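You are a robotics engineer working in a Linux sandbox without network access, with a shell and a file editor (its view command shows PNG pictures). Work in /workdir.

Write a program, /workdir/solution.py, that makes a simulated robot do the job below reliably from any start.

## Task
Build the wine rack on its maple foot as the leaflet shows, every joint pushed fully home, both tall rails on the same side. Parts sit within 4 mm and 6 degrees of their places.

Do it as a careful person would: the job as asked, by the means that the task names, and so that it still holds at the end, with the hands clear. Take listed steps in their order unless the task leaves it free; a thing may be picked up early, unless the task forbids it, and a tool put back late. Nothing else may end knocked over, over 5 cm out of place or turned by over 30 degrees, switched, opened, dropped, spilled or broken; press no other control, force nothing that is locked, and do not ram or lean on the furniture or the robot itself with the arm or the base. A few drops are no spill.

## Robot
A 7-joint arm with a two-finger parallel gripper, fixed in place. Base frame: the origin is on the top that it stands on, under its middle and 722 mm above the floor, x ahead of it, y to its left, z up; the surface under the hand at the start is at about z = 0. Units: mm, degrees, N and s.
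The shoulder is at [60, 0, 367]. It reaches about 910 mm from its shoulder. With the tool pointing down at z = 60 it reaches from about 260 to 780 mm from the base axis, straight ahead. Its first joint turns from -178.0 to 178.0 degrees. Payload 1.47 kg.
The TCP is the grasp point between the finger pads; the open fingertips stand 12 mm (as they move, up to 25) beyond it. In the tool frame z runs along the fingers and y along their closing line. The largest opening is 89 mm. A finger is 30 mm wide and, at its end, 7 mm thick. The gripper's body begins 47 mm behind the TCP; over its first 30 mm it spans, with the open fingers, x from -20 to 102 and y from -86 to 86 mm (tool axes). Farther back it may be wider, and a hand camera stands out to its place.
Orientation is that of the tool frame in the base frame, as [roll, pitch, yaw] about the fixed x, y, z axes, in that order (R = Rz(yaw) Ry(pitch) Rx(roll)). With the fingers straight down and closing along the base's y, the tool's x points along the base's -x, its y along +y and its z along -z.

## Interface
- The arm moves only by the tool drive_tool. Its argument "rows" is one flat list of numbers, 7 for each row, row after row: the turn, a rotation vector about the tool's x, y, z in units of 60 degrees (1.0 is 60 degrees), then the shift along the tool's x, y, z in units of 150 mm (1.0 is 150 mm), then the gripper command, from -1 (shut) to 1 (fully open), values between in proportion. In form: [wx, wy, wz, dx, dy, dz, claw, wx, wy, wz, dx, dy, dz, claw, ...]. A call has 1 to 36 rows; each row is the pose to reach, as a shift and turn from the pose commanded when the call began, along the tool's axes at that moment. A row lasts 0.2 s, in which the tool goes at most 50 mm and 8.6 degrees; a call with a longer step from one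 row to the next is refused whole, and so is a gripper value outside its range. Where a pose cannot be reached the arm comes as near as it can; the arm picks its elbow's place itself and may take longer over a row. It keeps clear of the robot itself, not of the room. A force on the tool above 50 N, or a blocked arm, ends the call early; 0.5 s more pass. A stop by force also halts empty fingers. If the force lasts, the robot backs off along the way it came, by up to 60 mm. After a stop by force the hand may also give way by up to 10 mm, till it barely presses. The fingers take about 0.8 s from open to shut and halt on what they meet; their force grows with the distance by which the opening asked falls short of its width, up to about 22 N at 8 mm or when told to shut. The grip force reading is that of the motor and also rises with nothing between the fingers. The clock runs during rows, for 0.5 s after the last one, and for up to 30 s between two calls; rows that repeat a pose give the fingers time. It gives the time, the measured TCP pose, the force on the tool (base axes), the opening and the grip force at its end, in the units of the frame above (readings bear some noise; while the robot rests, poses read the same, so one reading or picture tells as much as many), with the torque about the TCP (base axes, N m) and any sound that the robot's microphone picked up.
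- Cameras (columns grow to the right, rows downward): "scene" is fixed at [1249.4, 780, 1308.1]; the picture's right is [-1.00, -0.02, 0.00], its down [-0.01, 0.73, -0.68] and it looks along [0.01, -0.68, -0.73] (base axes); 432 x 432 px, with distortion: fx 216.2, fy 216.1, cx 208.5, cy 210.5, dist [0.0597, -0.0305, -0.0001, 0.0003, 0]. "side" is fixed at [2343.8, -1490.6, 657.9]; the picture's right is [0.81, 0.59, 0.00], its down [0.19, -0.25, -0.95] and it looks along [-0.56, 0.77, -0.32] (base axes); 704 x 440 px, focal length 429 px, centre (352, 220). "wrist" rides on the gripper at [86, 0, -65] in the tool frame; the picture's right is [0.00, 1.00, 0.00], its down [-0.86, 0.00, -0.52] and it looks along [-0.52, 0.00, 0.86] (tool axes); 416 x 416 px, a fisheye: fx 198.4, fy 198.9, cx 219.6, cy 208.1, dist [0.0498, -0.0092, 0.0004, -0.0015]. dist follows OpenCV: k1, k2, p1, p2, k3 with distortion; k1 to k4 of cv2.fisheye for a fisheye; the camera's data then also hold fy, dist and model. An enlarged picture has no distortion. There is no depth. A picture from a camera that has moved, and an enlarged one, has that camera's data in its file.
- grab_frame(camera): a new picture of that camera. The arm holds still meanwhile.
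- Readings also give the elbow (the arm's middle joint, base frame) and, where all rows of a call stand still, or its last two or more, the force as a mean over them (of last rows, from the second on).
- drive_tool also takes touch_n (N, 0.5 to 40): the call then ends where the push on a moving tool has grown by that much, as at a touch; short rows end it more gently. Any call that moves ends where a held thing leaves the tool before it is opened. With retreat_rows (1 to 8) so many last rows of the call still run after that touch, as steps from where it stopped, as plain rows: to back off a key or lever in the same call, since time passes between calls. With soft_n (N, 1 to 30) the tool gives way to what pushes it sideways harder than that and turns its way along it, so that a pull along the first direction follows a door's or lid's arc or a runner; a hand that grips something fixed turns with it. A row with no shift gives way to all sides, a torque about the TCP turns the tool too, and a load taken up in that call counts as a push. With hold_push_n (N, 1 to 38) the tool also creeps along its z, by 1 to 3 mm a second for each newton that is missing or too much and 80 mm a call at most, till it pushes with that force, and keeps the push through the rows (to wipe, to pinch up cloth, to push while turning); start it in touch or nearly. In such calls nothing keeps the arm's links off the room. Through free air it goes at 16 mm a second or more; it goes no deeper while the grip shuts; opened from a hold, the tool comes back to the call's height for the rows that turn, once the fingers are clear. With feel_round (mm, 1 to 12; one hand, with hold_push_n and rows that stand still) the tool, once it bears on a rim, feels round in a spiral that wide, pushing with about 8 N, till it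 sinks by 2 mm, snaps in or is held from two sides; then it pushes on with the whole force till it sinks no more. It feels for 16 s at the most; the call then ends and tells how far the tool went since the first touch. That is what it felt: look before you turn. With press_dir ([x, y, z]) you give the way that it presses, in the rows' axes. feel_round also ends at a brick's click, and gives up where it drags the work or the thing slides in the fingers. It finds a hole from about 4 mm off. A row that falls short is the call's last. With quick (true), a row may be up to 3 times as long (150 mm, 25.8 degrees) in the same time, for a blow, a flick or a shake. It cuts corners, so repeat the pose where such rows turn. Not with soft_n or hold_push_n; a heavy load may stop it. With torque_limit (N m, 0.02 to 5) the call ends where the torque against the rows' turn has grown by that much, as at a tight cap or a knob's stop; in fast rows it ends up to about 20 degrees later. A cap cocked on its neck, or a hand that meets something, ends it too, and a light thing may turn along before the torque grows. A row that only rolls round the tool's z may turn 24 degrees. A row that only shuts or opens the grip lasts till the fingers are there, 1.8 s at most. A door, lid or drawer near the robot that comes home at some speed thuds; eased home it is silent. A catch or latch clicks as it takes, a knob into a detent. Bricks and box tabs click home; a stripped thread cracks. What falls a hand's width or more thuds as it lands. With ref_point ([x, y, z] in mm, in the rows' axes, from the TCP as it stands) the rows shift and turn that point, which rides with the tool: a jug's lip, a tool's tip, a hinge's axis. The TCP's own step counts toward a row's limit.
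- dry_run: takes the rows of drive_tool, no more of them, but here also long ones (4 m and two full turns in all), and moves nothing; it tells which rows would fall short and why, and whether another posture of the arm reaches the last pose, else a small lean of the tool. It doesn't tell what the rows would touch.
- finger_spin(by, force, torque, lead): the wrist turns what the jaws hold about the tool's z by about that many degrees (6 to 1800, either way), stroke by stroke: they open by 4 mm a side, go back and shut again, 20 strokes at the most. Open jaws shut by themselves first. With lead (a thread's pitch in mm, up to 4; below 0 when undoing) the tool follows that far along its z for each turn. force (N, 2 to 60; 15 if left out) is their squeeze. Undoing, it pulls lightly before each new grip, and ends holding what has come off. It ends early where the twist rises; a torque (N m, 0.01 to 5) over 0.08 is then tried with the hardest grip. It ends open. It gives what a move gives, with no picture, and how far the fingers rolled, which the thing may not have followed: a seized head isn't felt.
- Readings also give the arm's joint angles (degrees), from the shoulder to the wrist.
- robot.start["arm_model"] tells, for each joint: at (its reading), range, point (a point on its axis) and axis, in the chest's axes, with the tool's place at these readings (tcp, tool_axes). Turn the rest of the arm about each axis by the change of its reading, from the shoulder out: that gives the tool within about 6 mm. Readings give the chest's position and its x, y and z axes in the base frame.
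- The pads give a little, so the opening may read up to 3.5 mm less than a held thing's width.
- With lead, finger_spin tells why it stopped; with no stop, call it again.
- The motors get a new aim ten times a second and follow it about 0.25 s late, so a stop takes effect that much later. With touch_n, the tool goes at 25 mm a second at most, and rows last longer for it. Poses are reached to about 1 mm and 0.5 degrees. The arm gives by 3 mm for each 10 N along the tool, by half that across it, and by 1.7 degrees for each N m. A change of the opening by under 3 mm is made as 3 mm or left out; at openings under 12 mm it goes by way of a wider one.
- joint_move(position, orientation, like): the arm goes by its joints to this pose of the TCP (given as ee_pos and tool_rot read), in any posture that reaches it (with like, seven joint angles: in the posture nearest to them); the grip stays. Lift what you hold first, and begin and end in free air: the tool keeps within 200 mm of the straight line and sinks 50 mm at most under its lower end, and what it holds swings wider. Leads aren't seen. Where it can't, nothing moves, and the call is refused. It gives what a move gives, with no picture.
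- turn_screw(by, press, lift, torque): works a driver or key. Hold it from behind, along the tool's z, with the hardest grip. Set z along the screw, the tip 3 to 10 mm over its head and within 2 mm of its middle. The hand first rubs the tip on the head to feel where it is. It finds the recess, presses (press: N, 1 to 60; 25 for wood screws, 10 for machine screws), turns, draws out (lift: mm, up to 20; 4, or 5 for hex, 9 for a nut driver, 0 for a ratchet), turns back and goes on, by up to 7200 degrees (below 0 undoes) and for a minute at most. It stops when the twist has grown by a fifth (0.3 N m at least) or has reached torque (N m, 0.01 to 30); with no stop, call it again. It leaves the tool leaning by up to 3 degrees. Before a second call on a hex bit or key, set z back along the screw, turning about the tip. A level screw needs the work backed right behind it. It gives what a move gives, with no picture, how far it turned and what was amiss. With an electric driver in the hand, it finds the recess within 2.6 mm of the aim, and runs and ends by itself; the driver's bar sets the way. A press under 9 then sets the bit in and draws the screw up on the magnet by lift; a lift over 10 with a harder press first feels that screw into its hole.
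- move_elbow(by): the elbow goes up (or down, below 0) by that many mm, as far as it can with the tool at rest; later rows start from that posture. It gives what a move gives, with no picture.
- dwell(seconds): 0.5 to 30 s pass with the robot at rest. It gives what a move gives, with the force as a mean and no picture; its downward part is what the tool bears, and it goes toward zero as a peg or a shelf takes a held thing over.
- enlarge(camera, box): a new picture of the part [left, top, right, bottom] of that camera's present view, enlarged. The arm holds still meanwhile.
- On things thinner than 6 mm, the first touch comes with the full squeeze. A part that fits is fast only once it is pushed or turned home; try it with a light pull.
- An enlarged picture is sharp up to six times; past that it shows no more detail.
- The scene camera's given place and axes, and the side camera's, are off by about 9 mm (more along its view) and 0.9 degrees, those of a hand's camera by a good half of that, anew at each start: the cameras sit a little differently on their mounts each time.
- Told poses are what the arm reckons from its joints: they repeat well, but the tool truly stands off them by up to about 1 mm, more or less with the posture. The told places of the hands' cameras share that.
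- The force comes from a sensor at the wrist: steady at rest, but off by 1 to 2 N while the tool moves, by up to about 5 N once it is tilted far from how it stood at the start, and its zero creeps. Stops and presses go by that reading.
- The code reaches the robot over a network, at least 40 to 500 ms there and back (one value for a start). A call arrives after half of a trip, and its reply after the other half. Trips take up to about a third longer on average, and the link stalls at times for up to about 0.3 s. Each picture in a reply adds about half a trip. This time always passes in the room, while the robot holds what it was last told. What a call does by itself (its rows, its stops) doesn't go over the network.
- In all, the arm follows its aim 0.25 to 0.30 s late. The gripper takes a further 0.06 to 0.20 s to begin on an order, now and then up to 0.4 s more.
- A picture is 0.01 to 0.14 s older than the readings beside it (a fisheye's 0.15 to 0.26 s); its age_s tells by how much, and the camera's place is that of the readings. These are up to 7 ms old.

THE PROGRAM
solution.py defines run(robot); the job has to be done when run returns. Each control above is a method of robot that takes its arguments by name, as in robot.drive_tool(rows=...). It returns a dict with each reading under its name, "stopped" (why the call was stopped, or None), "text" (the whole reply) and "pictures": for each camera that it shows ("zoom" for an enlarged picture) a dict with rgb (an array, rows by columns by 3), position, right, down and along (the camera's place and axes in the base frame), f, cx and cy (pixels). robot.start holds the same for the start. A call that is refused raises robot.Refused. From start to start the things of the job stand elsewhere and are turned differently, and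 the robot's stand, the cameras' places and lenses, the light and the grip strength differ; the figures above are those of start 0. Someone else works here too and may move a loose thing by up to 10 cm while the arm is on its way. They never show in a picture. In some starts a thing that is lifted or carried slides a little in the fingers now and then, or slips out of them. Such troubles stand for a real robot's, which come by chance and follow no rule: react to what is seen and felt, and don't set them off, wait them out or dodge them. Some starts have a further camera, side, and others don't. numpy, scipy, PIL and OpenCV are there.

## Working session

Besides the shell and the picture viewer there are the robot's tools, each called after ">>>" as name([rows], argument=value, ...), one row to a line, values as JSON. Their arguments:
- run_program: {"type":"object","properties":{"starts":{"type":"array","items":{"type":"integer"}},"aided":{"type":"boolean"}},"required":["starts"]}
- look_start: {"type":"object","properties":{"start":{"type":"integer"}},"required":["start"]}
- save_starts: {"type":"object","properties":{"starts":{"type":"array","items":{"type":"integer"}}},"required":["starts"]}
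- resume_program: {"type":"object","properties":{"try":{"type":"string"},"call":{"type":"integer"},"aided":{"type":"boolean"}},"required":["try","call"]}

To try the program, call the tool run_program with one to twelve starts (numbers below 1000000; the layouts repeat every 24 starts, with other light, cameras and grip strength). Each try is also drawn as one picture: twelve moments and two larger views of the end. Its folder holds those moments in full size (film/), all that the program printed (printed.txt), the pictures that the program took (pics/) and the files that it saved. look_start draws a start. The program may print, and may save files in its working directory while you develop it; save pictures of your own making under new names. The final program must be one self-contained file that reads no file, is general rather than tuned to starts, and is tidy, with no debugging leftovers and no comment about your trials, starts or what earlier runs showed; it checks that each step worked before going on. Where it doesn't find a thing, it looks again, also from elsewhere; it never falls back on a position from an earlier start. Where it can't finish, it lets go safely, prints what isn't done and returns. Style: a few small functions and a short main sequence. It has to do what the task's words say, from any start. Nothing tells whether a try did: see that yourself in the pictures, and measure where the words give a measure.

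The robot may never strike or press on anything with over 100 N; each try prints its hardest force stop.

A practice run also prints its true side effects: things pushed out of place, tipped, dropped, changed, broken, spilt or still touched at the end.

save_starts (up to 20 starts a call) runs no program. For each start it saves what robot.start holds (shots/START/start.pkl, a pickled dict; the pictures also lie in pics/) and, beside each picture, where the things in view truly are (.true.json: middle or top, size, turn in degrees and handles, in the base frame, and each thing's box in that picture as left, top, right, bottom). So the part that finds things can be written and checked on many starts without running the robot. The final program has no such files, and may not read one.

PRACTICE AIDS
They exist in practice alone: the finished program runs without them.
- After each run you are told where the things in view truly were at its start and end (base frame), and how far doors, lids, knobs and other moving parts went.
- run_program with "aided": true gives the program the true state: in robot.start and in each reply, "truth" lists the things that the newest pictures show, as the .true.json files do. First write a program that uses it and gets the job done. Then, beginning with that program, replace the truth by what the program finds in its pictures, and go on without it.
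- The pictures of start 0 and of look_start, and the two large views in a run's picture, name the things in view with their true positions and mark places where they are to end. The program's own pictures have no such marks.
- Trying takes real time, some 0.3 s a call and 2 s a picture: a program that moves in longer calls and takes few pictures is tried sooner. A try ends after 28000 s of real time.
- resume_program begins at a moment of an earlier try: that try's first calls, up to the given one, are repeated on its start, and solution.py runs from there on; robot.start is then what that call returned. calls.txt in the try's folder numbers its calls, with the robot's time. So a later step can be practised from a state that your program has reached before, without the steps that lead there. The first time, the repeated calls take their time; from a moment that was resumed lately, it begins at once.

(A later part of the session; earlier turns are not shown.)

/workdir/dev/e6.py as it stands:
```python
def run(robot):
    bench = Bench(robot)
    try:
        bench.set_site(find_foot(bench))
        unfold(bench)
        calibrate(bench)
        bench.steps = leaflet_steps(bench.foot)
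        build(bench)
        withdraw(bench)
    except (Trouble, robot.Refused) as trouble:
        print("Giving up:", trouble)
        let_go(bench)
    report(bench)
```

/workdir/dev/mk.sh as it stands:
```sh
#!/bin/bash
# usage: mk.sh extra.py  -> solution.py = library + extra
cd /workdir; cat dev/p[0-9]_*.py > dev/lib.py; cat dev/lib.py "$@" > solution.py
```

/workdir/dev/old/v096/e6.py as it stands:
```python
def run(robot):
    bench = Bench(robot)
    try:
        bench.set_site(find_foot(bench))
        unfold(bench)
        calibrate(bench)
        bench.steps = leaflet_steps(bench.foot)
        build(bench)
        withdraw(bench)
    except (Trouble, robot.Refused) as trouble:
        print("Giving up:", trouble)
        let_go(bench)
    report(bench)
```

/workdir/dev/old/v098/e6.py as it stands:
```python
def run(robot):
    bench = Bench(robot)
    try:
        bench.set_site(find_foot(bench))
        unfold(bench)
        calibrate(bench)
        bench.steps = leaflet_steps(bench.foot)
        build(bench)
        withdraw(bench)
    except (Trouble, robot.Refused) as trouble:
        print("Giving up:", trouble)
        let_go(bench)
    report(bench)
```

>>> run_program(starts=[6000,6001,6002,6003,6004,6005,6006,6007,6008,6009,6010,6011])

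```text
start 6000: the program ran to its end; ended at 792 s after 537 calls; force stops 0; side effects: none; picture: runs/102_start6000/film.png
truly, at the start (base frame, mm): tall notched rail middle [375.0, -585.0, 45.0], turned 180.0 degrees; low scalloped rail middle [375.0, -641.0, 35.0], turned 180.0 degrees; notched maple runner middle [346.0, -203.0, 25.0], turned -91.0 degrees; tall notched rail middle [375.0, -697.0, 45.0], turned 180.0 degrees; low scalloped rail middle [375.0, -753.0, 35.0], turned 180.0 degrees; notched maple runner middle [375.0, -143.0, 25.0], turned 90.0 degrees; turned walnut post middle [480.0, -22.0, 89.0], turned 90.0 degrees; red finial middle [249.0, -63.0, 27.0], turned 15.0 degrees; turned walnut post middle [410.0, -22.0, 89.0], turned 90.0 degrees; red finial middle [526.0, -158.0, 27.0], turned -174.0 degrees; turned walnut post middle [340.0, -22.0, 89.0], turned 90.0 degrees; red finial middle [455.0, -85.0, 27.0], turned 143.0 degrees; turned walnut post middle [270.0, -22.0, 89.0], turned 90.0 degrees; red finial middle [156.0, -116.0, 12.0], turned 25.0 degrees
truly, at the end (base frame, mm): tall notched rail middle [405.0, -389.0, 45.0], turned 90.0 degrees; low scalloped rail middle [285.0, -389.0, 35.0], turned 90.0 degrees; notched maple runner middle [345.0, -519.0, 146.0], turned -90.0 degrees; tall notched rail middle [405.0, -389.0, 166.0], turned -90.0 degrees; low scalloped rail middle [285.0, -389.0, 156.0], turned -90.0 degrees; notched maple runner middle [345.0, -259.0, 146.0], turned 90.0 degrees; turned walnut post middle [438.0, -519.0, 97.0], turned 31.0 degrees; red finial middle [253.0, -519.0, 174.0], turned -45.0 degrees; turned walnut post middle [438.0, -259.0, 97.0], turned 60.0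 degrees; red finial middle [438.0, -519.0, 174.0], turned -175.0 degrees; turned walnut post middle [252.0, -519.0, 97.0], turned 14.0 degrees; red finial middle [438.0, -258.0, 174.0], turned 143.0 degrees; turned walnut post middle [252.0, -259.0, 97.0], turned 31.0 degrees; red finial middle [252.0, -259.0, 174.0], turned 151.0 degrees; maple rack foot middle [345.0, -389.0, 25.0], turned 90.0 degrees; wine rack parts board middle [375.0, -390.0, 15.0], turned 90.0 degrees
The rack is built.

start 6001: the program ran to its end; ended at 735 s after 492 calls; force stops 0; side effects: none; picture: runs/102_start6001/film.png
truly, at the start (base frame, mm): tall notched rail middle [679.0, -148.0, 45.0], turned -135.0 degrees; low scalloped rail middle [755.0, -185.0, 35.0], turned -135.0 degrees; notched maple runner middle [587.0, 159.0, 25.0], turned -143.0 degrees; tall notched rail middle [758.0, -228.0, 45.0], turned -135.0 degrees; low scalloped rail middle [798.0, -267.0, 35.0], turned -135.0 degrees; notched maple runner middle [365.0, 99.0, 25.0], turned 125.0 degrees; turned walnut post middle [355.0, 324.0, 89.0], turned 135.0 degrees; red finial middle [440.0, 287.0, 27.0], turned 121.0 degrees; turned walnut post middle [305.0, 274.0, 89.0], turned 135.0 degrees; red finial middle [247.0, 153.0, 27.0], turned 56.0 degrees; turned walnut post middle [256.0, 225.0, 89.0], turned 135.0 degrees; red finial middle [300.0, 180.0, 27.0], turned 135.0 degrees; turned walnut post middle [206.0, 175.0, 89.0], turned 135.0 degrees; red finial middle [274.0, 105.0, 27.0], turned 53.0 degrees
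truly, at the end (base frame, mm): tall notched rail middle [560.0, 11.0, 45.0], turned 135.0 degrees; low scalloped rail middle [475.0, -74.0, 35.0], turned -45.0 degrees; notched maple runner middle [610.0, -124.0, 146.0], turned -45.0 degrees; tall notched rail middle [560.0, 11.0, 166.0], turned -45.0 degrees; low scalloped rail middle [475.0, -75.0, 156.0], turned -45.0 degrees; notched maple runner middle [426.0, 60.0, 146.0], turned 135.0 degrees; turned walnut post middle [676.0, -58.0, 97.0], turned 90.0 degrees; red finial middle [676.0, -58.0, 174.0], turned 121.0 degrees; turned walnut post middle [491.0, 126.0, 97.0], turned 105.0 degrees; red finial middle [360.0, -6.0, 174.0], turned -35.0 degrees; turned walnut post middle [544.0, -189.0, 97.0], turned 77.0 degrees; red finial middle [491.0, 126.0, 174.0], turned 137.0 degrees; turned walnut post middle [360.0, -6.0, 97.0], turned 91.0 degrees; red finial middle [544.0, -189.0, 174.0], turned 37.0 degrees; maple rack foot middle [517.0, -32.0, 25.0], turned 135.0 degrees; wine rack parts board middle [541.0, -11.0, 15.0], turned 135.0 degrees
The rack is built.

start 6002: the program ran to its end; ended at 956 s after 561 calls; force stops 0; side effects: none; picture: runs/102_start6002/film.png
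truly, at the start (base frame, mm): tall notched rail middle [375.0, -585.0, 45.0], turned 180.0 degrees; low scalloped rail middle [375.0, -641.0, 35.0], turned 180.0 degrees; notched maple runner middle [375.0, -200.0, 25.0], turned 90.0 degrees; tall notched rail middle [375.0, -697.0, 45.0], turned 180.0 degrees; low scalloped rail middle [375.0, -753.0, 35.0], turned 180.0 degrees; notched maple runner middle [375.0, -143.0, 25.0], turned 90.0 degrees; turned walnut post middle [480.0, -22.0, 89.0], turned 90.0 degrees; red finial middle [522.0, -10.0, 27.0], turned -174.0 degrees; turned walnut post middle [410.0, -22.0, 89.0], turned 90.0 degrees; red finial middle [239.0, -179.0, 27.0], turned 2.0 degrees; turned walnut post middle [340.0, -22.0, 89.0], turned 90.0 degrees; red finial middle [386.0, -71.0, 27.0], turned 140.0 degrees; turned walnut post middle [270.0, -22.0, 89.0], turned 90.0 degrees; red finial middle [281.0, 22.0, 15.0], turned -147.0 degrees; maple rack foot middle [345.0, -390.0, 25.0], turned 90.0 degrees; wine rack parts board middle [375.0, -390.0, 15.0], turned 90.0 degrees
truly, at the end (base frame, mm): tall notched rail middle [404.0, -390.0, 45.0], turned 90.0 degrees; low scalloped rail middle [284.0, -390.0, 35.0], turned 90.0 degrees; notched maple runner middle [345.0, -520.0, 146.0], turned 90.0 degrees; tall notched rail middle [404.0, -390.0, 166.0], turned -90.0 degrees; low scalloped rail middle [284.0, -391.0, 156.0], turned -90.0 degrees; notched maple runner middle [343.0, -260.0, 146.0], turned -90.0 degrees; turned walnut post middle [438.0, -520.0, 97.0], turned 32.0 degrees; red finial middle [252.0, -521.0, 174.0], turned -168.0 degrees; turned walnut post middle [436.0, -260.0, 97.0], turned 60.0 degrees; red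 finial middle [437.0, -259.0, 174.0], turned -14.0 degrees; turned walnut post middle [252.0, -521.0, 97.0], turned 32.0 degrees; red finial middle [438.0, -520.0, 174.0], turned 141.0 degrees; turned walnut post middle [251.0, -261.0, 97.0], turned 33.0 degrees; red finial middle [251.0, -260.0, 174.0], turned -92.0 degrees; maple rack foot middle [344.0, -390.0, 25.0], turned 90.0 degrees; wine rack parts board middle [375.0, -390.0, 15.0], turned 90.0 degrees
Trying again: a runner is not where it was
The rack is built.

start 6003: the program ran to its end; ended at 851 s after 492 calls; force stops 0; side effects: none; picture: runs/102_start6003/film.png
truly, at the start (base frame, mm): tall notched rail middle [679.0, -148.0, 45.0], turned -135.0 degrees; low scalloped rail middle [718.0, -188.0, 35.0], turned -135.0 degrees; notched maple runner middle [588.0, 147.0, 25.0], turned -145.0 degrees; tall notched rail middle [758.0, -228.0, 45.0], turned -135.0 degrees; low scalloped rail middle [798.0, -267.0, 35.0], turned -135.0 degrees; notched maple runner middle [366.0, 164.0, 25.0], turned 135.0 degrees; turned walnut post middle [355.0, 324.0, 89.0], turned 135.0 degrees; red finial middle [474.0, 184.0, 27.0], turned 138.0 degrees; turned walnut post middle [305.0, 274.0, 89.0], turned 135.0 degrees; red finial middle [376.0, 369.0, 27.0], turned 160.0 degrees; turned walnut post middle [256.0, 225.0, 89.0], turned 135.0 degrees; red finial middle [269.0, 53.0, 27.0], turned 178.0 degrees; turned walnut post middle [206.0, 175.0, 89.0], turned 135.0 degrees; red finial middle [259.0, 155.0, 27.0], turned -8.0 degrees; maple rack foot middle [520.0, -32.0, 25.0], turned 135.0 degrees; wine rack parts board middle [541.0, -11.0, 15.0], turned 135.0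 degrees
truly, at the end (base frame, mm): tall notched rail middle [561.0, 12.0, 45.0], turned 135.0 degrees; low scalloped rail middle [476.0, -73.0, 35.0], turned 135.0 degrees; notched maple runner middle [610.0, -122.0, 146.0], turned -45.0 degrees; tall notched rail middle [561.0, 13.0, 166.0], turned -45.0 degrees; low scalloped rail middle [476.0, -72.0, 156.0], turned -45.0 degrees; notched maple runner middle [427.0, 62.0, 146.0], turned 135.0 degrees; turned walnut post middle [676.0, -56.0, 97.0], turned 90.0 degrees; red finial middle [676.0, -56.0, 174.0], turned 109.0 degrees; turned walnut post middle [492.0, 128.0, 97.0], turned 105.0 degrees; red finial middle [493.0, 128.0, 174.0], turned 139.0 degrees; turned walnut post middle [545.0, -187.0, 97.0], turned 77.0 degrees; red finial middle [545.0, -187.0, 174.0], turned 164.0 degrees; turned walnut post middle [361.0, -4.0, 97.0], turned 90.0 degrees; red finial middle [361.0, -3.0, 174.0], turned -40.0 degrees; maple rack foot middle [518.0, -30.0, 25.0], turned 135.0 degrees; wine rack parts board middle [541.0, -10.0, 15.0], turned 135.0 degrees
The rack is built.

start 6004: the program ran to its end; ended at 928 s after 567 calls; force stops 0; side effects: none; picture: runs/102_start6004/film.png
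truly, at the start (base frame, mm): tall notched rail middle [375.0, -585.0, 45.0], turned 180.0 degrees; low scalloped rail middle [375.0, -641.0, 35.0], turned 180.0 degrees; notched maple runner middle [375.0, -200.0, 25.0], turned 90.0 degrees; tall notched rail middle [375.0, -697.0, 45.0], turned 180.0 degrees; low scalloped rail middle [375.0, -753.0, 35.0], turned 180.0 degrees; notched maple runner middle [375.0, -143.0, 25.0], turned 90.0 degrees; turned walnut post middle [480.0, -22.0, 89.0], turned 90.0 degrees; red finial middle [496.0, -352.0, 27.0], turned -47.0 degrees; turned walnut post middle [410.0, -22.0, 89.0], turned 90.0 degrees; red finial middle [547.0, -11.0, 15.0], turned 22.0 degrees; turned walnut post middle [340.0, -22.0, 89.0], turned 90.0 degrees; red finial middle [518.0, -171.0, 27.0], turned -25.0 degrees; turned walnut post middle [270.0, -22.0, 89.0], turned 90.0 degrees; red finial middle [220.0, -142.0, 27.0], turned 41.0 degrees
truly, at the end (base frame, mm): tall notched rail middle [405.0, -389.0, 45.0], turned 90.0 degrees; low scalloped rail middle [284.0, -389.0, 35.0], turned 90.0 degrees; notched maple runner middle [345.0, -519.0, 146.0], turned 90.0 degrees; tall notched rail middle [405.0, -389.0, 166.0], turned -90.0 degrees; low scalloped rail middle [285.0, -389.0, 156.0], turned -90.0 degrees; notched maple runner middle [345.0, -259.0, 146.0], turned -90.0 degrees; turned walnut post middle [438.0, -519.0, 97.0], turned 40.0 degrees; red finial middle [438.0, -519.0, 174.0], turned -17.0 degrees; turned walnut post middle [438.0, -259.0, 97.0], turned 60.0 degrees; red finial middle [251.0, -519.0, 174.0], turned 21.0 degrees; turned walnut post middle [252.0, -519.0, 97.0], turned 13.0 degrees; red finial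 middle [438.0, -259.0, 174.0], turned -27.0 degrees; turned walnut post middle [252.0, -259.0, 97.0], turned 31.0 degrees; red finial middle [252.0, -259.0, 174.0], turned 41.0 degrees; maple rack foot middle [345.0, -388.0, 25.0], turned 90.0 degrees; wine rack parts board middle [375.0, -390.0, 15.0], turned 90.0 degrees
Trying again: a runner is not where it was
The rack is built.

start 6005: the program ran to its end; ended at 945 s after 507 calls; force stops 0; side effects: none; picture: runs/102_start6005/film.png
truly, at the start (base frame, mm): tall notched rail middle [608.0, -78.0, 45.0], turned -135.0 degrees; low scalloped rail middle [648.0, -117.0, 35.0], turned -135.0 degrees; notched maple runner middle [336.0, 195.0, 25.0], turned 135.0 degrees; tall notched rail middle [687.0, -157.0, 45.0], turned -135.0 degrees; low scalloped rail middle [727.0, -196.0, 35.0], turned -135.0 degrees; notched maple runner middle [295.0, 235.0, 25.0], turned 135.0 degrees; turned walnut post middle [284.0, 395.0, 89.0], turned 135.0 degrees; red finial middle [505.0, 226.0, 27.0], turned 180.0 degrees; turned walnut post middle [235.0, 345.0, 89.0], turned 135.0 degrees; red finial middle [312.0, 430.0, 27.0], turned -68.0 degrees; turned walnut post middle [185.0, 296.0, 89.0], turned 135.0 degrees; red finial middle [457.0, 255.0, 27.0], turned -15.0 degrees; turned walnut post middle [136.0, 246.0, 89.0], turned 135.0 degrees; red finial middle [419.0, 337.0, 27.0], turned 86.0 degrees; wine rack leaflet middle [319.0, -264.0, 133.0], turned 118.0 degrees; maple rack foot middle [449.0, 39.0, 25.0], turned 135.0 degrees
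truly, at the end (base frame, mm): tall notched rail middle [490.0, 81.0, 45.0], turned 135.0 degrees; low scalloped rail middle [405.0, -3.0, 35.0], turned -45.0 degrees; notched maple runner middle [539.0, -53.0, 146.0], turned 135.0 degrees; tall notched rail middle [490.0, 81.0, 166.0], turned -45.0 degrees; low scalloped rail middle [405.0, -3.0, 156.0], turned -45.0 degrees; notched maple runner middle [356.0, 132.0, 146.0], turned 135.0 degrees; turned walnut post middle [605.0, 13.0, 97.0], turned 76.0 degrees; red finial middle [605.0, 13.0, 174.0], turned -179.0 degrees; turned walnut post middle [422.0, 197.0, 97.0], turned 105.0 degrees; red finial middle [290.0, 66.0, 174.0], turned 150.0 degrees; turned walnut post middle [473.0, -118.0, 97.0], turned 60.0 degrees; red finial middle [421.0, 197.0, 174.0], turned 1.0 degrees; turned walnut post middle [289.0, 66.0, 97.0], turned 75.0 degrees; red finial middle [473.0, -118.0, 174.0], turned 54.0 degrees; maple rack foot middle [447.0, 39.0, 25.0], turned 135.0 degrees; wine rack parts board middle [470.0, 60.0, 15.0], turned 135.0 degrees
The rack is built.

start 6006: the program ran to its end; ended at 1309 s after 743 calls; force stops 0; side effects: none; picture: runs/102_start6006/film.png
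truly, at the start (base frame, mm): tall notched rail middle [679.0, -148.0, 45.0], turned -135.0 degrees; low scalloped rail middle [718.0, -188.0, 35.0], turned -135.0 degrees; notched maple runner middle [406.0, 124.0, 25.0], turned 135.0 degrees; tall notched rail middle [758.0, -228.0, 45.0], turned -135.0 degrees; low scalloped rail middle [798.0, -267.0, 35.0], turned -135.0 degrees; notched maple runner middle [366.0, 164.0, 25.0], turned 135.0 degrees; turned walnut post middle [355.0, 324.0, 89.0], turned 135.0 degrees; red finial middle [439.0, 291.0, 27.0], turned 23.0 degrees; turned walnut post middle [305.0, 274.0, 89.0], turned 135.0 degrees; red finial middle [601.0, 86.0, 27.0], turned 148.0 degrees; turned walnut post middle [256.0, 225.0, 89.0], turned 135.0 degrees; red finial middle [246.0, 130.0, 27.0], turned -134.0 degrees; turned walnut post middle [206.0, 175.0, 89.0], turned 135.0 degrees; red finial middle [521.0, 168.0, 27.0], turned -113.0 degrees; maple rack foot middle [520.0, -32.0, 25.0], turned 135.0 degrees; wine rack parts board middle [541.0, -11.0, 15.0], turned 135.0 degrees
truly, at the end (base frame, mm): tall notched rail middle [561.0, 11.0, 45.0], turned 135.0 degrees; low scalloped rail middle [476.0, -74.0, 35.0], turned 135.0 degrees; notched maple runner middle [610.0, -123.0, 146.0], turned 135.0 degrees; tall notched rail middle [561.0, 11.0, 166.0], turned -45.0 degrees; low scalloped rail middle [470.0, -73.0, 178.0], turned -56.0 degrees; notched maple runner middle [426.0, 60.0, 146.0], turned 135.0 degrees; turned walnut post middle [676.0, -58.0, 97.0], turned 101.0 degrees; red finial middle [439.0, 291.0, 27.0], turned 23.0 degrees; turned walnut post middle [492.0, 126.0, 97.0], turned 114.0 degrees; red finial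 middle [601.0, 86.0, 27.0], turned 148.0 degrees; turned walnut post middle [545.0, -189.0, 97.0], turned 76.0 degrees; red finial middle [246.0, 130.0, 27.0], turned -134.0 degrees; turned walnut post middle [360.0, -5.0, 97.0], turned 91.0 degrees; red finial middle [521.0, 168.0, 27.0], turned -113.0 degrees; maple rack foot middle [518.0, -32.0, 25.0], turned 135.0 degrees; wine rack parts board middle [541.0, -11.0, 15.0], turned 135.0 degrees
Trying again: the arm was stopped on its way: the held thing left the tool; the commanded pose is now the measured one
Trying again: no low rail is to be had
Trying again: no low rail is to be had
Trying again: no low rail is to be had
Trying again: no low rail is to be had
Trying again: no low rail is to be had
Trying again: no low rail is to be had
Trying again: no low rail is to be had
Trying again: no low rail is to be had
Trying again: no low rail is to be had
Trying again: no low rail is to be had
Trying again: no low rail is to be had
Not fitted: 1 x low rail, 4 x finial

start 6007: the program ran to its end; ended at 883 s after 572 calls; force stops 0; side effects: none; picture: runs/102_start6007/film.png
truly, at the start (base frame, mm): tall notched rail middle [679.0, -148.0, 45.0], turned -135.0 degrees; low scalloped rail middle [718.0, -188.0, 35.0], turned -135.0 degrees; notched maple runner middle [406.0, 124.0, 25.0], turned 135.0 degrees; tall notched rail middle [758.0, -228.0, 45.0], turned -135.0 degrees; low scalloped rail middle [798.0, -267.0, 35.0], turned -135.0 degrees; notched maple runner middle [366.0, 164.0, 25.0], turned 135.0 degrees; turned walnut post middle [355.0, 324.0, 89.0], turned 135.0 degrees; red finial middle [541.0, 154.0, 27.0], turned -122.0 degrees; turned walnut post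 middle [305.0, 274.0, 89.0], turned 135.0 degrees; red finial middle [305.0, -20.0, 15.0], turned 134.0 degrees; turned walnut post middle [256.0, 225.0, 89.0], turned 135.0 degrees; red finial middle [385.0, 292.0, 27.0], turned -176.0 degrees; turned walnut post middle [206.0, 175.0, 89.0], turned 135.0 degrees; red finial middle [255.0, 58.0, 27.0], turned -164.0 degrees; wine rack parts board middle [541.0, -11.0, 15.0], turned 135.0 degrees; maple rack foot middle [520.0, -32.0, 25.0], turned 135.0 degrees
truly, at the end (base frame, mm): tall notched rail middle [561.0, 11.0, 45.0], turned 135.0 degrees; low scalloped rail middle [476.0, -74.0, 35.0], turned 135.0 degrees; notched maple runner middle [610.0, -123.0, 146.0], turned 135.0 degrees; tall notched rail middle [561.0, 12.0, 166.0], turned -45.0 degrees; low scalloped rail middle [476.0, -73.0, 156.0], turned -45.0 degrees; notched maple runner middle [426.0, 61.0, 146.0], turned 135.0 degrees; turned walnut post middle [676.0, -57.0, 97.0], turned 91.0 degrees; red finial middle [676.0, -57.0, 174.0], turned -109.0 degrees; turned walnut post middle [492.0, 127.0, 97.0], turned 104.0 degrees; red finial middle [492.0, 127.0, 174.0], turned 103.0 degrees; turned walnut post middle [545.0, -189.0, 97.0], turned 81.0 degrees; red finial middle [544.0, -188.0, 174.0], turned -117.0 degrees; turned walnut post middle [361.0, -5.0, 97.0], turned 90.0 degrees; red finial middle [360.0, -5.0, 174.0], turned -149.0 degrees; maple rack foot middle [518.0, -31.0, 25.0], turned 135.0 degrees; wine rack parts board middle [541.0, -10.0, 15.0], turned 135.0 degrees
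Trying again: a runner is not in the fingers
The rack is built.

start 6008: the program ran to its end; ended at 994 s after 604 calls; force stops 0; side effects: none; picture: runs/102_start6008/film.png
truly, at the start (base frame, mm): tall notched rail middle [375.0, -585.0, 45.0], turned 180.0 degrees; low scalloped rail middle [372.0, -670.0, 35.0], turned 0.0 degrees; notched maple runner middle [375.0, -200.0, 25.0], turned 90.0 degrees; tall notched rail middle [375.0, -697.0, 45.0], turned 180.0 degrees; low scalloped rail middle [375.0, -753.0, 35.0], turned 180.0 degrees; notched maple runner middle [446.0, -95.0, 25.0], turned -85.0 degrees; turned walnut post middle [480.0, -22.0, 89.0], turned 90.0 degrees; red finial middle [261.0, -97.0, 27.0], turned 147.0 degrees; turned walnut post middle [410.0, -22.0, 89.0], turned 90.0 degrees; red finial middle [515.0, -259.0, 27.0], turned -152.0 degrees; turned walnut post middle [340.0, -22.0, 89.0], turned 90.0 degrees; red finial middle [379.0, 43.0, 12.0], turned -28.0 degrees; turned walnut post middle [270.0, -22.0, 89.0], turned 90.0 degrees; red finial middle [203.0, -99.0, 15.0], turned 104.0 degrees; wine rack parts board middle [375.0, -390.0, 15.0], turned 90.0 degrees; maple rack foot middle [345.0, -390.0, 25.0], turned 90.0 degrees
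truly, at the end (base frame, mm): tall notched rail middle [404.0, -390.0, 45.0], turned 90.0 degrees; low scalloped rail middle [284.0, -389.0, 35.0], turned -90.0 degrees; notched maple runner middle [344.0, -519.0, 146.0], turned 90.0 degrees; tall notched rail middle [405.0, -390.0, 166.0], turned 90.0 degrees; low scalloped rail middle [285.0, -389.0, 156.0], turned -90.0 degrees; notched maple runner middle [345.0, -260.0, 146.0], turned -90.0 degrees; turned walnut post middle [437.0, -520.0, 97.0], turned 31.0 degrees; red finial middle [438.0, -260.0, 174.0], turned 147.0 degrees; turned walnut post middle [438.0, -260.0, 97.0], turned 60.0 degrees; red finial middle [437.0, -519.0, 174.0], turned -136.0 degrees; turned walnut post middle [251.0, -519.0, 97.0], turned 14.0 degrees; red finial middle [252.0, -260.0, 174.0], turned -15.0 degrees; turned walnut post middle [252.0, -259.0, 97.0], turned 32.0 degrees; red finial middle [252.0, -519.0, 174.0], turned 78.0 degrees; maple rack foot middle [344.0, -389.0, 25.0], turned 90.0 degrees; wine rack parts board middle [375.0, -390.0, 15.0], turned 90.0 degrees
Trying again: a runner is not where it was
The rack is built.

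start 6009: the program ran to its end; ended at 819 s after 531 calls; force stops 0; side effects: none; picture: runs/102_start6009/film.png
truly, at the start (base frame, mm): tall notched rail middle [375.0, -585.0, 45.0], turned 180.0 degrees; low scalloped rail middle [375.0, -641.0, 35.0], turned 180.0 degrees; notched maple runner middle [375.0, -200.0, 25.0], turned 90.0 degrees; tall notched rail middle [375.0, -697.0, 45.0], turned 180.0 degrees; low scalloped rail middle [375.0, -753.0, 35.0], turned 180.0 degrees; notched maple runner middle [352.0, -155.0, 25.0], turned 90.0 degrees; turned walnut post middle [480.0, -22.0, 89.0], turned 90.0 degrees; red finial middle [505.0, -246.0, 27.0], turned 166.0 degrees; turned walnut post middle [410.0, -22.0, 89.0], turned 90.0 degrees; red finial middle [221.0, -102.0, 27.0], turned 53.0 degrees; turned walnut post middle [340.0, -22.0, 89.0], turned 90.0 degrees; red finial middle [498.0, -159.0, 27.0], turned -89.0 degrees; turned walnut post middle [270.0, -22.0, 89.0], turned 90.0 degrees; red finial middle [207.0, 20.0, 15.0], turned 100.0 degrees; wine rack leaflet middle [90.0, -453.0, 133.0], turned 91.0 degrees; maple rack foot middle [345.0, -390.0, 25.0], turned 90.0 degrees
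truly, at the end (base frame, mm): tall notched rail middle [405.0, -388.0, 45.0], turned 90.0 degrees; low scalloped rail middle [285.0, -389.0, 35.0], turned 90.0 degrees; notched maple runner middle [346.0, -518.0, 146.0], turned 90.0 degrees; tall notched rail middle [405.0, -388.0, 166.0], turned -90.0 degrees; low scalloped rail middle [285.0, -389.0, 156.0], turned -90.0 degrees; notched maple runner middle [345.0, -259.0, 146.0], turned 90.0 degrees; turned walnut post middle [438.0, -518.0, 97.0], turned 31.0 degrees; red finial middle [438.0, -518.0, 174.0], turned -162.0 degrees; turned walnut post middle [438.0, -258.0, 97.0], turned 60.0 degrees; red finial middle [252.0, -518.0, 174.0], turned 40.0 degrees; turned walnut post middle [252.0, -519.0, 97.0], turned 32.0 degrees; red finial middle [438.0, -258.0, 174.0], turned -87.0 degrees; turned walnut post middle [252.0, -259.0, 97.0], turned 31.0 degrees; red finial middle [252.0, -259.0, 174.0], turned 81.0 degrees; maple rack foot middle [345.0, -388.0, 25.0], turned 90.0 degrees; wine rack parts board middle [375.0, -390.0, 15.0], turned 90.0 degrees
The rack is built.

start 6010: the program ran to its end; ended at 1075 s after 695 calls; force stops 0; side effects: none; picture: runs/102_start6010/film.png
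truly, at the start (base frame, mm): tall notched rail middle [375.0, -585.0, 45.0], turned -180.0 degrees; low scalloped rail middle [375.0, -641.0, 35.0], turned -180.0 degrees; notched maple runner middle [301.0, -203.0, 25.0], turned 96.0 degrees; tall notched rail middle [375.0, -697.0, 45.0], turned -180.0 degrees; low scalloped rail middle [375.0, -753.0, 35.0], turned -180.0 degrees; notched maple runner middle [375.0, -143.0, 25.0], turned 90.0 degrees; turned walnut post middle [480.0, -22.0, 89.0], turned 90.0 degrees; red finial middle [531.0, -108.0, 27.0], turned -35.0 degrees; turned walnut post middle [410.0, -22.0, 89.0], turned 90.0 degrees; red finial middle [517.0, -229.0, 27.0], turned -102.0 degrees; turned walnut post middle [340.0, -22.0, 89.0], turned 90.0 degrees; red finial middle [552.0, -322.0, 12.0], turned -75.0 degrees; turned walnut post middle [270.0, -22.0, 89.0], turned 90.0 degrees; red finial middle [486.0, -75.0, 27.0], turned 100.0 degrees; maple rack foot middle [345.0, -390.0, 25.0], turned 90.0 degrees; wine rack parts board middle [375.0, -390.0, 15.0], turned 90.0 degrees
truly, at the end (base frame, mm): tall notched rail middle [405.0, -390.0, 45.0], turned 90.0 degrees; low scalloped rail middle [285.0, -390.0, 156.0], turned -90.0 degrees; notched maple runner middle [344.0, -520.0, 146.0], turned 90.0 degrees; tall notched rail middle [405.0, -390.0, 166.0], turned -90.0 degrees; low scalloped rail middle [285.0, -390.0, 35.0], turned 90.0 degrees; notched maple runner middle [346.0, -260.0, 146.0], turned 90.0 degrees; turned walnut post middle [437.0, -520.0, 97.0], turned 30.0 degrees; red finial middle [252.0, -519.0, 174.0], turned -34.0 degrees; turned walnut post middle [439.0, -261.0, 97.0], turned 59.0 degrees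; red finial middle [439.0, -260.0, 174.0], turned -101.0 degrees; turned walnut post middle [251.0, -520.0, 97.0], turned 32.0 degrees; red finial middle [437.0, -520.0, 174.0], turned 62.0 degrees; turned walnut post middle [253.0, -259.0, 97.0], turned 38.0 degrees; red finial middle [253.0, -259.0, 174.0], turned 22.0 degrees; maple rack foot middle [345.0, -390.0, 25.0], turned 90.0 degrees; wine rack parts board middle [375.0, -390.0, 15.0], turned 90.0 degrees
Trying again: a low rail is not in the fingers
The rack is built.

start 6011: the program ran to its end; ended at 858 s after 505 calls; force stops 0; side effects: none; picture: runs/102_start6011/film.png
truly, at the start (base frame, mm): tall notched rail middle [679.0, -148.0, 45.0], turned -135.0 degrees; low scalloped rail middle [718.0, -188.0, 35.0], turned -135.0 degrees; notched maple runner middle [406.0, 124.0, 25.0], turned 135.0 degrees; tall notched rail middle [758.0, -228.0, 45.0], turned -135.0 degrees; low scalloped rail middle [798.0, -267.0, 35.0], turned -135.0 degrees; notched maple runner middle [366.0, 164.0, 25.0], turned 135.0 degrees; turned walnut post middle [355.0, 324.0, 89.0], turned 135.0 degrees; red finial middle [559.0, 134.0, 27.0], turned 135.0 degrees; turned walnut post middle [305.0, 274.0, 89.0], turned 135.0 degrees; red finial middle [407.0, 340.0, 27.0], turned 78.0 degrees; turned walnut post middle [256.0, 225.0, 89.0], turned 135.0 degrees; red finial middle [535.0, 214.0, 27.0], turned 37.0 degrees; turned walnut post middle [206.0, 175.0, 89.0], turned 135.0 degrees; red finial middle [224.0, 83.0, 27.0], turned 100.0 degrees
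truly, at the end (base frame, mm): tall notched rail middle [560.0, 11.0, 45.0], turned 135.0 degrees; low scalloped rail middle [475.0, -74.0, 35.0], turned 135.0 degrees; notched maple runner middle [610.0, -124.0, 146.0], turned 135.0 degrees; tall notched rail middle [561.0, 11.0, 166.0], turned -45.0 degrees; low scalloped rail middle [475.0, -74.0, 156.0], turned -45.0 degrees; notched maple runner middle [427.0, 61.0, 146.0], turned 135.0 degrees; turned walnut post middle [676.0, -58.0, 97.0], turned 90.0 degrees; red finial middle [676.0, -58.0, 174.0], turned 163.0 degrees; turned walnut post middle [492.0, 127.0, 97.0], turned 104.0 degrees; red finial middle [544.0, -189.0, 174.0], turned 61.0 degrees; turned walnut post middle [544.0, -189.0, 97.0], turned 78.0 degrees; red finial middle [492.0, 127.0, 174.0], turned 40.0 degrees; turned walnut post middle [360.0, -5.0, 97.0], turned 90.0 degrees; red finial middle [361.0, -5.0, 174.0], turned -174.0 degrees; maple rack foot middle [518.0, -31.0, 25.0], turned 135.0 degrees; wine rack parts board middle [541.0, -10.0, 15.0], turned 135.0 degrees
The rack is built.
```

```bash
cd /workdir && cp solution.py dev/old/final_102.py && ls runs/102_start6006/pics | grep wrist.png | tr '\n' ' ' | cut -c1-900; echo; grep -n -i "stop\|left" runs/102_start6006/calls.txt | head; ls runs/102_start6006/film; cat dev/rs.sh; ls dev/e*.py; cat dev/e20.py; sed -n '/^def plans_to_clear/,/^def plans_to_drag/p' dev/p6_handling.py
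```

```text
000_wrist.png 002_wrist.png 017_wrist.png 023_wrist.png 029_wrist.png 035_wrist.png 044_wrist.png 047_wrist.png 055_wrist.png 063_wrist.png 070_wrist.png 075_wrist.png 078_wrist.png 411_wrist.png 414_wrist.png 421_wrist.png 427_wrist.png 433_wrist.png 436_wrist.png 439_wrist.png 448_wrist.png 452_wrist.png 458_wrist.png 464_wrist.png 471_wrist.png 474_wrist.png 477_wrist.png 486_wrist.png 490_wrist.png 496_wrist.png 502_wrist.png 509_wrist.png 512_wrist.png 515_wrist.png 522_wrist.png 526_wrist.png 532_wrist.png 538_wrist.png 545_wrist.png 549_wrist.png 552_wrist.png 560_wrist.png 563_wrist.png 569_wrist.png 575_wrist.png 582_wrist.png 586_wrist.png 589_wrist.png 598_wrist.png 602_wrist.png 605_wrist.png 611_wrist.png 617_wrist.png 620_wrist.png 623_wrist.png 632_wrist.png 636_wrist.png 639_wrist.png 645_wrist.png 651_wrist.png 654_wrist.png 657_wrist.png 666_wrist.png 670_wrist.png 674_

00_0s.png
01_65s.png
02_93s.png
03_160s.png
04_223s.png
05_308s.png
06_379s.png
07_523s.png
08_737s.png
09_1002s.png
10_1122s.png
11_1309s.png
#!/bin/bash
# rs.sh RUN TIME [main]: build a solution that goes on from the first 'fit' checkpoint at or after TIME; prints the call number
cd /workdir; f=$(ls runs/$1/*_fit.pkl | awk -F/ -v t=$2 '{split($3,a,"_"); if (a[1]+0>=t) {print; exit}}'); t=$(basename $f | cut -d_ -f1)
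dev/mk.sh ${3:-dev/e12.py}; echo "PATH = '/workdir/$f'" >> solution.py
echo $f $(awk -v t=$t '$2<=t+0.06{n=$1} END{print "call",n}' runs/$1/calls.txt)
dev/e1.py
dev/e10.py
dev/e11.py
dev/e12.py
dev/e13.py
dev/e14.py
dev/e15.py
dev/e16.py
dev/e17.py
dev/e18.py
dev/e19.py
dev/e2.py
dev/e20.py
dev/e3.py
dev/e4.py
dev/e5.py
dev/e6.py
dev/e7.py
dev/e8.py
dev/e9.py
def run(robot):
    bench = Bench(robot)
    hand, first = bench.hand, bench.hand.joints
    out, found = [], None
    for tilt, spin in product((25, -25), (0, 80, 160, 240)):
        ok = hand.swing(first + [0, 0, 0, 0, tilt, 0, -np.sign(first[6]) * spin])
        view = bench.eye.wide()
        pose, support = sight_foot(bench, view, around(view.camera[:3, 3], 480))
        out.append(f"{tilt},{spin}{'' if ok else '!'}:{support:.2f}@{pose[0,3]:.0f},{pose[1,3]:.0f} z{hand.pose[2,3]:.0f} d{np.abs(hand.joints-first)[:4].max():.0f}")
        if support > 0.7: found = frame([*pose[:2, 3], BOARD_TOP], heading(pose[:3, 0]))
    print(*out, sep=' | ')
    bench.set_site(found); unfold(bench); calibrate(bench); print("ok", bench.site[:3, 3])
def plans_to_clear(bench, slots):
    """Plans that move a wanted part to a handier place, or else a part that is close to it or to its seat."""
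    slot, wanted = slots[0], bench.loose(slots[0].shape)
    if slot.shape in (TALL, LOW) and wanted and not any(part.upright for part in wanted):
        yield from plans(bench, wanted[0], rough_holds(bench, wanted[0]), perches(bench, wanted[0], slot))
    crowded = moved_boxes(slot.seat, slot.shape.boxes) + boxes_of(wanted)
    gaps = {part: distances(part.skin, crowded, 90).min() + 3 * part.upright for part in bench.loose(*KIT)}
    moves = {part: sum(length(part.middle - at) < 30 for at in bench.parked) for part in gaps}
    for part in sorted(gaps, key=lambda part: gaps[part] + 20 * moves[part]):
        if part in wanted or (gaps[part] < 90 and moves[part] <= bench.setbacks // 2):
            yield from plans_aside(bench, part)


def awkwardness(bench, part, shift):
    """How close a shifted part is to the things that stand round it, and how far out of easy reach."""
    things, ground = bench.others(part) + moved_boxes(bench.site, HOLDERS) + bench.leaflet, part.skin[:, 2].min()
    standing = [(middle, half) for middle, half in things if middle[2, 3] + np.abs(middle[2, :3]) @ half > ground + 3]
    beyond = max(length((part.middle + shift - bench.hand.arm.shoulder)[:2]) - EASY_REACH, 0)
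    return np.sum((20 - distances(part.skin + shift, standing, 20)) ** 3) + 100 * beyond ** 2


def easing_shifts(bench, part):
    """Shifts that leave a part much less awkward and do not take it off the board."""
    ways = [way for way in radials(15) if bench.floor(part.middle + 60 * way) >= bench.floor(part.middle)]
    shifts = [far * way for far, way in product((20, 40), ways)]
    shifts.sort(key=lambda shift: sum(awkwardness(bench, part, share * shift) for share in (0.25, 0.5, 0.75, 1)))
    return [shift for shift in shifts[:4] if awkwardness(bench, part, shift) < 0.6 * awkwardness(bench, part, 0 * Z)]


def plans_to_drag(bench, slots):
```

```bash
cd /workdir && python -c "
import cv2,numpy as np
d='runs/102_start6006/pics/'
ims=[cv2.imread(d+'%03d_wrist.png'%n) for n in (411,414,421,427,433,436)]
cv2.imwrite('/tmp/m.png',np.vstack([np.hstack(ims[:3]),np.hstack(ims[3:])]))
"; ls runs/102_start6006/pics | grep png | awk -F_ '$1>380 && $1<412' | tr '\n' ' '; sed -n 335,365p runs/102_start6006/calls.txt | tr '\n' ';'
```

```text
382_zoom.png 383_zoom.png 390_zoom.png 391_zoom.png 411_wrist.png 335 545.6 s drive_tool;336 547.7 s drive_tool;337 549.0 s drive_tool;338 551.2 s joint_move;339 553.3 s joint_move;340 555.4 s joint_move;341 557.5 s joint_move;342 558.7 s dwell;343 558.9 s enlarge;344 559.2 s enlarge;345 563.5 s drive_tool;346 565.5 s joint_move;347 567.5 s joint_move;348 569.4 s joint_move;349 571.3 s joint_move;350 572.5 s dwell;351 572.6 s enlarge;352 572.9 s enlarge;353 574.0 s drive_tool;354 576.7 s drive_tool;355 578.8 s drive_tool;356 581.0 s drive_tool;357 581.9 s drive_tool;358 583.1 s drive_tool;359 585.4 s joint_move;360 586.6 s joint_move;361 587.8 s joint_move;362 589.0 s joint_move;363 590.5 s joint_move;364 591.6 s dwell;365 593.4 s joint_move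;
```

View /tmp/m.png

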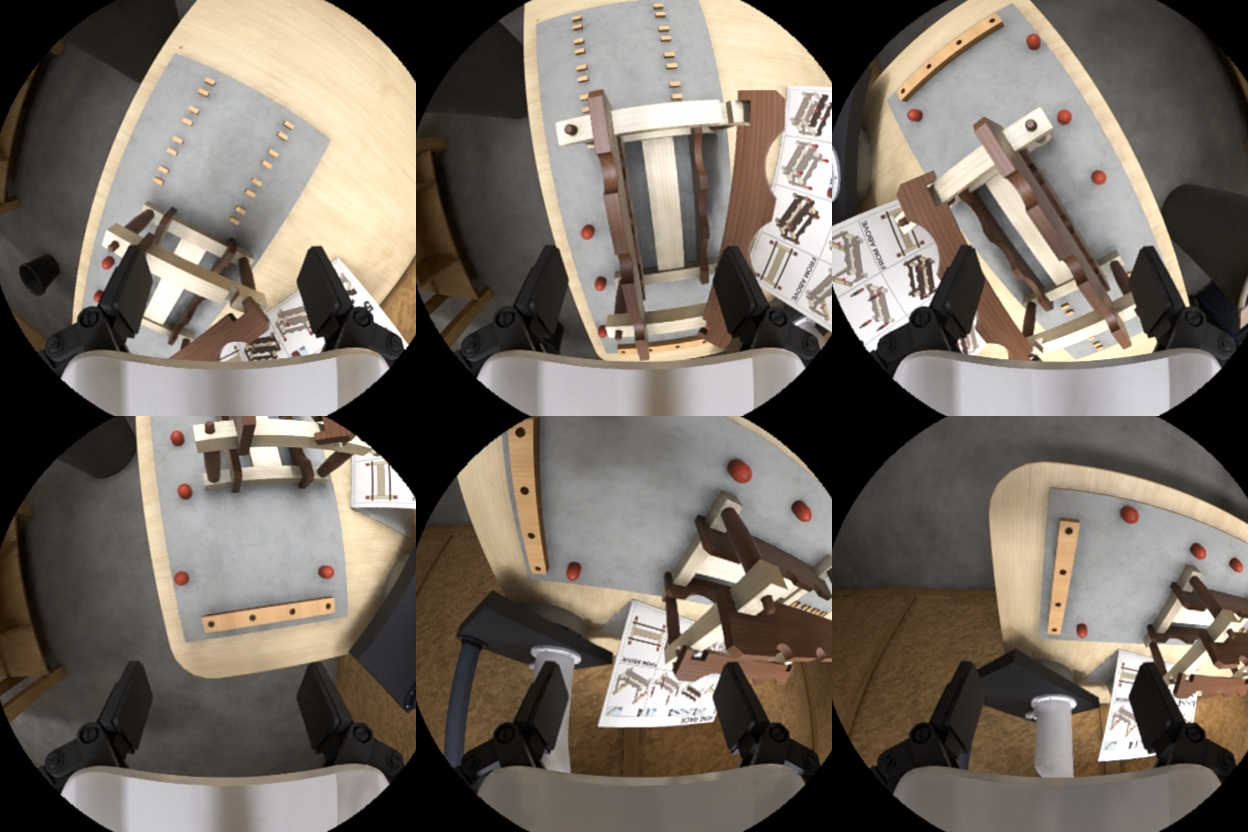

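```bash
cd /workdir && dev/mk.sh dev/e6.py && cat dev/sm.sh && cat dev/e12.py
```

```text
#!/bin/bash
# summary of a run's logs
for d in /workdir/runs/$1_start*; do echo "== ${d##*/}"; grep "^strayed False\|^strayed None\|REFUSED\|TROUBLE\|^-----\|^back away" $d/log.txt | sed 's/  */ /g; s/\[ /[/g; s/; the commanded.*one//' | cut -c1-${2:-100}; awk '$1=="====="{k=$2} ($1=="down"&&$2>4)||($1=="pushed"&&$2>2.5){print k,$1,$2}' $d/log.txt | tr '\n' ';'; done
def run(robot):
    bench, more = load(robot, PATH); bench.setbacks, bench.parked = 0, []
    try:
        build(bench)
        withdraw(bench)
    except Trouble as trouble:
        print("Not done:", trouble, bench.hand.state["time"], bench.hand.state["stopped"])
    print("open:", [slot.shape.name for step in bench.steps for slot in step if not slot.part])
```

>>> run_program(starts=[6006])

```text
start 6006: the program ran to its end; ended at 872 s after 537 calls; force stops 0; side effects: none; picture: runs/103_start6006/film.png
truly, at the start (base frame, mm): tall notched rail middle [679.0, -148.0, 45.0], turned -135.0 degrees; low scalloped rail middle [718.0, -188.0, 35.0], turned -135.0 degrees; notched maple runner middle [406.0, 124.0, 25.0], turned 135.0 degrees; tall notched rail middle [758.0, -228.0, 45.0], turned -135.0 degrees; low scalloped rail middle [798.0, -267.0, 35.0], turned -135.0 degrees; notched maple runner middle [366.0, 164.0, 25.0], turned 135.0 degrees; turned walnut post middle [355.0, 324.0, 89.0], turned 135.0 degrees; red finial middle [439.0, 291.0, 27.0], turned 23.0 degrees; turned walnut post middle [305.0, 274.0, 89.0], turned 135.0 degrees; red finial middle [601.0, 86.0, 27.0], turned 148.0 degrees; turned walnut post middle [256.0, 225.0, 89.0], turned 135.0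 degrees; red finial middle [246.0, 130.0, 27.0], turned -134.0 degrees; turned walnut post middle [206.0, 175.0, 89.0], turned 135.0 degrees; red finial middle [521.0, 168.0, 27.0], turned -113.0 degrees; maple rack foot middle [520.0, -32.0, 25.0], turned 135.0 degrees; wine rack parts board middle [541.0, -11.0, 15.0], turned 135.0 degrees
truly, at the end (base frame, mm): tall notched rail middle [563.0, 12.0, 45.0], turned 135.0 degrees; low scalloped rail middle [478.0, -72.0, 35.0], turned 135.0 degrees; notched maple runner middle [613.0, -122.0, 146.0], turned 135.0 degrees; tall notched rail middle [563.0, 12.0, 166.0], turned -45.0 degrees; low scalloped rail middle [478.0, -72.0, 156.0], turned -45.0 degrees; notched maple runner middle [429.0, 62.0, 146.0], turned 135.0 degrees; turned walnut post middle [678.0, -56.0, 97.0], turned 91.0 degrees; red finial middle [547.0, -187.0, 174.0], turned 11.0 degrees; turned walnut post middle [495.0, 128.0, 97.0], turned 105.0 degrees; red finial middle [678.0, -56.0, 174.0], turned -30.0 degrees; turned walnut post middle [547.0, -188.0, 97.0], turned 76.0 degrees; red finial middle [362.0, -3.0, 174.0], turned -146.0 degrees; turned walnut post middle [363.0, -3.0, 97.0], turned 90.0 degrees; red finial middle [495.0, 128.0, 174.0], turned -100.0 degrees; maple rack foot middle [520.0, -30.0, 25.0], turned 135.0 degrees; wine rack parts board middle [541.0, -11.0, 15.0], turned 135.0 degrees
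Trying again: a finial is not where it was
The rack is built.
```

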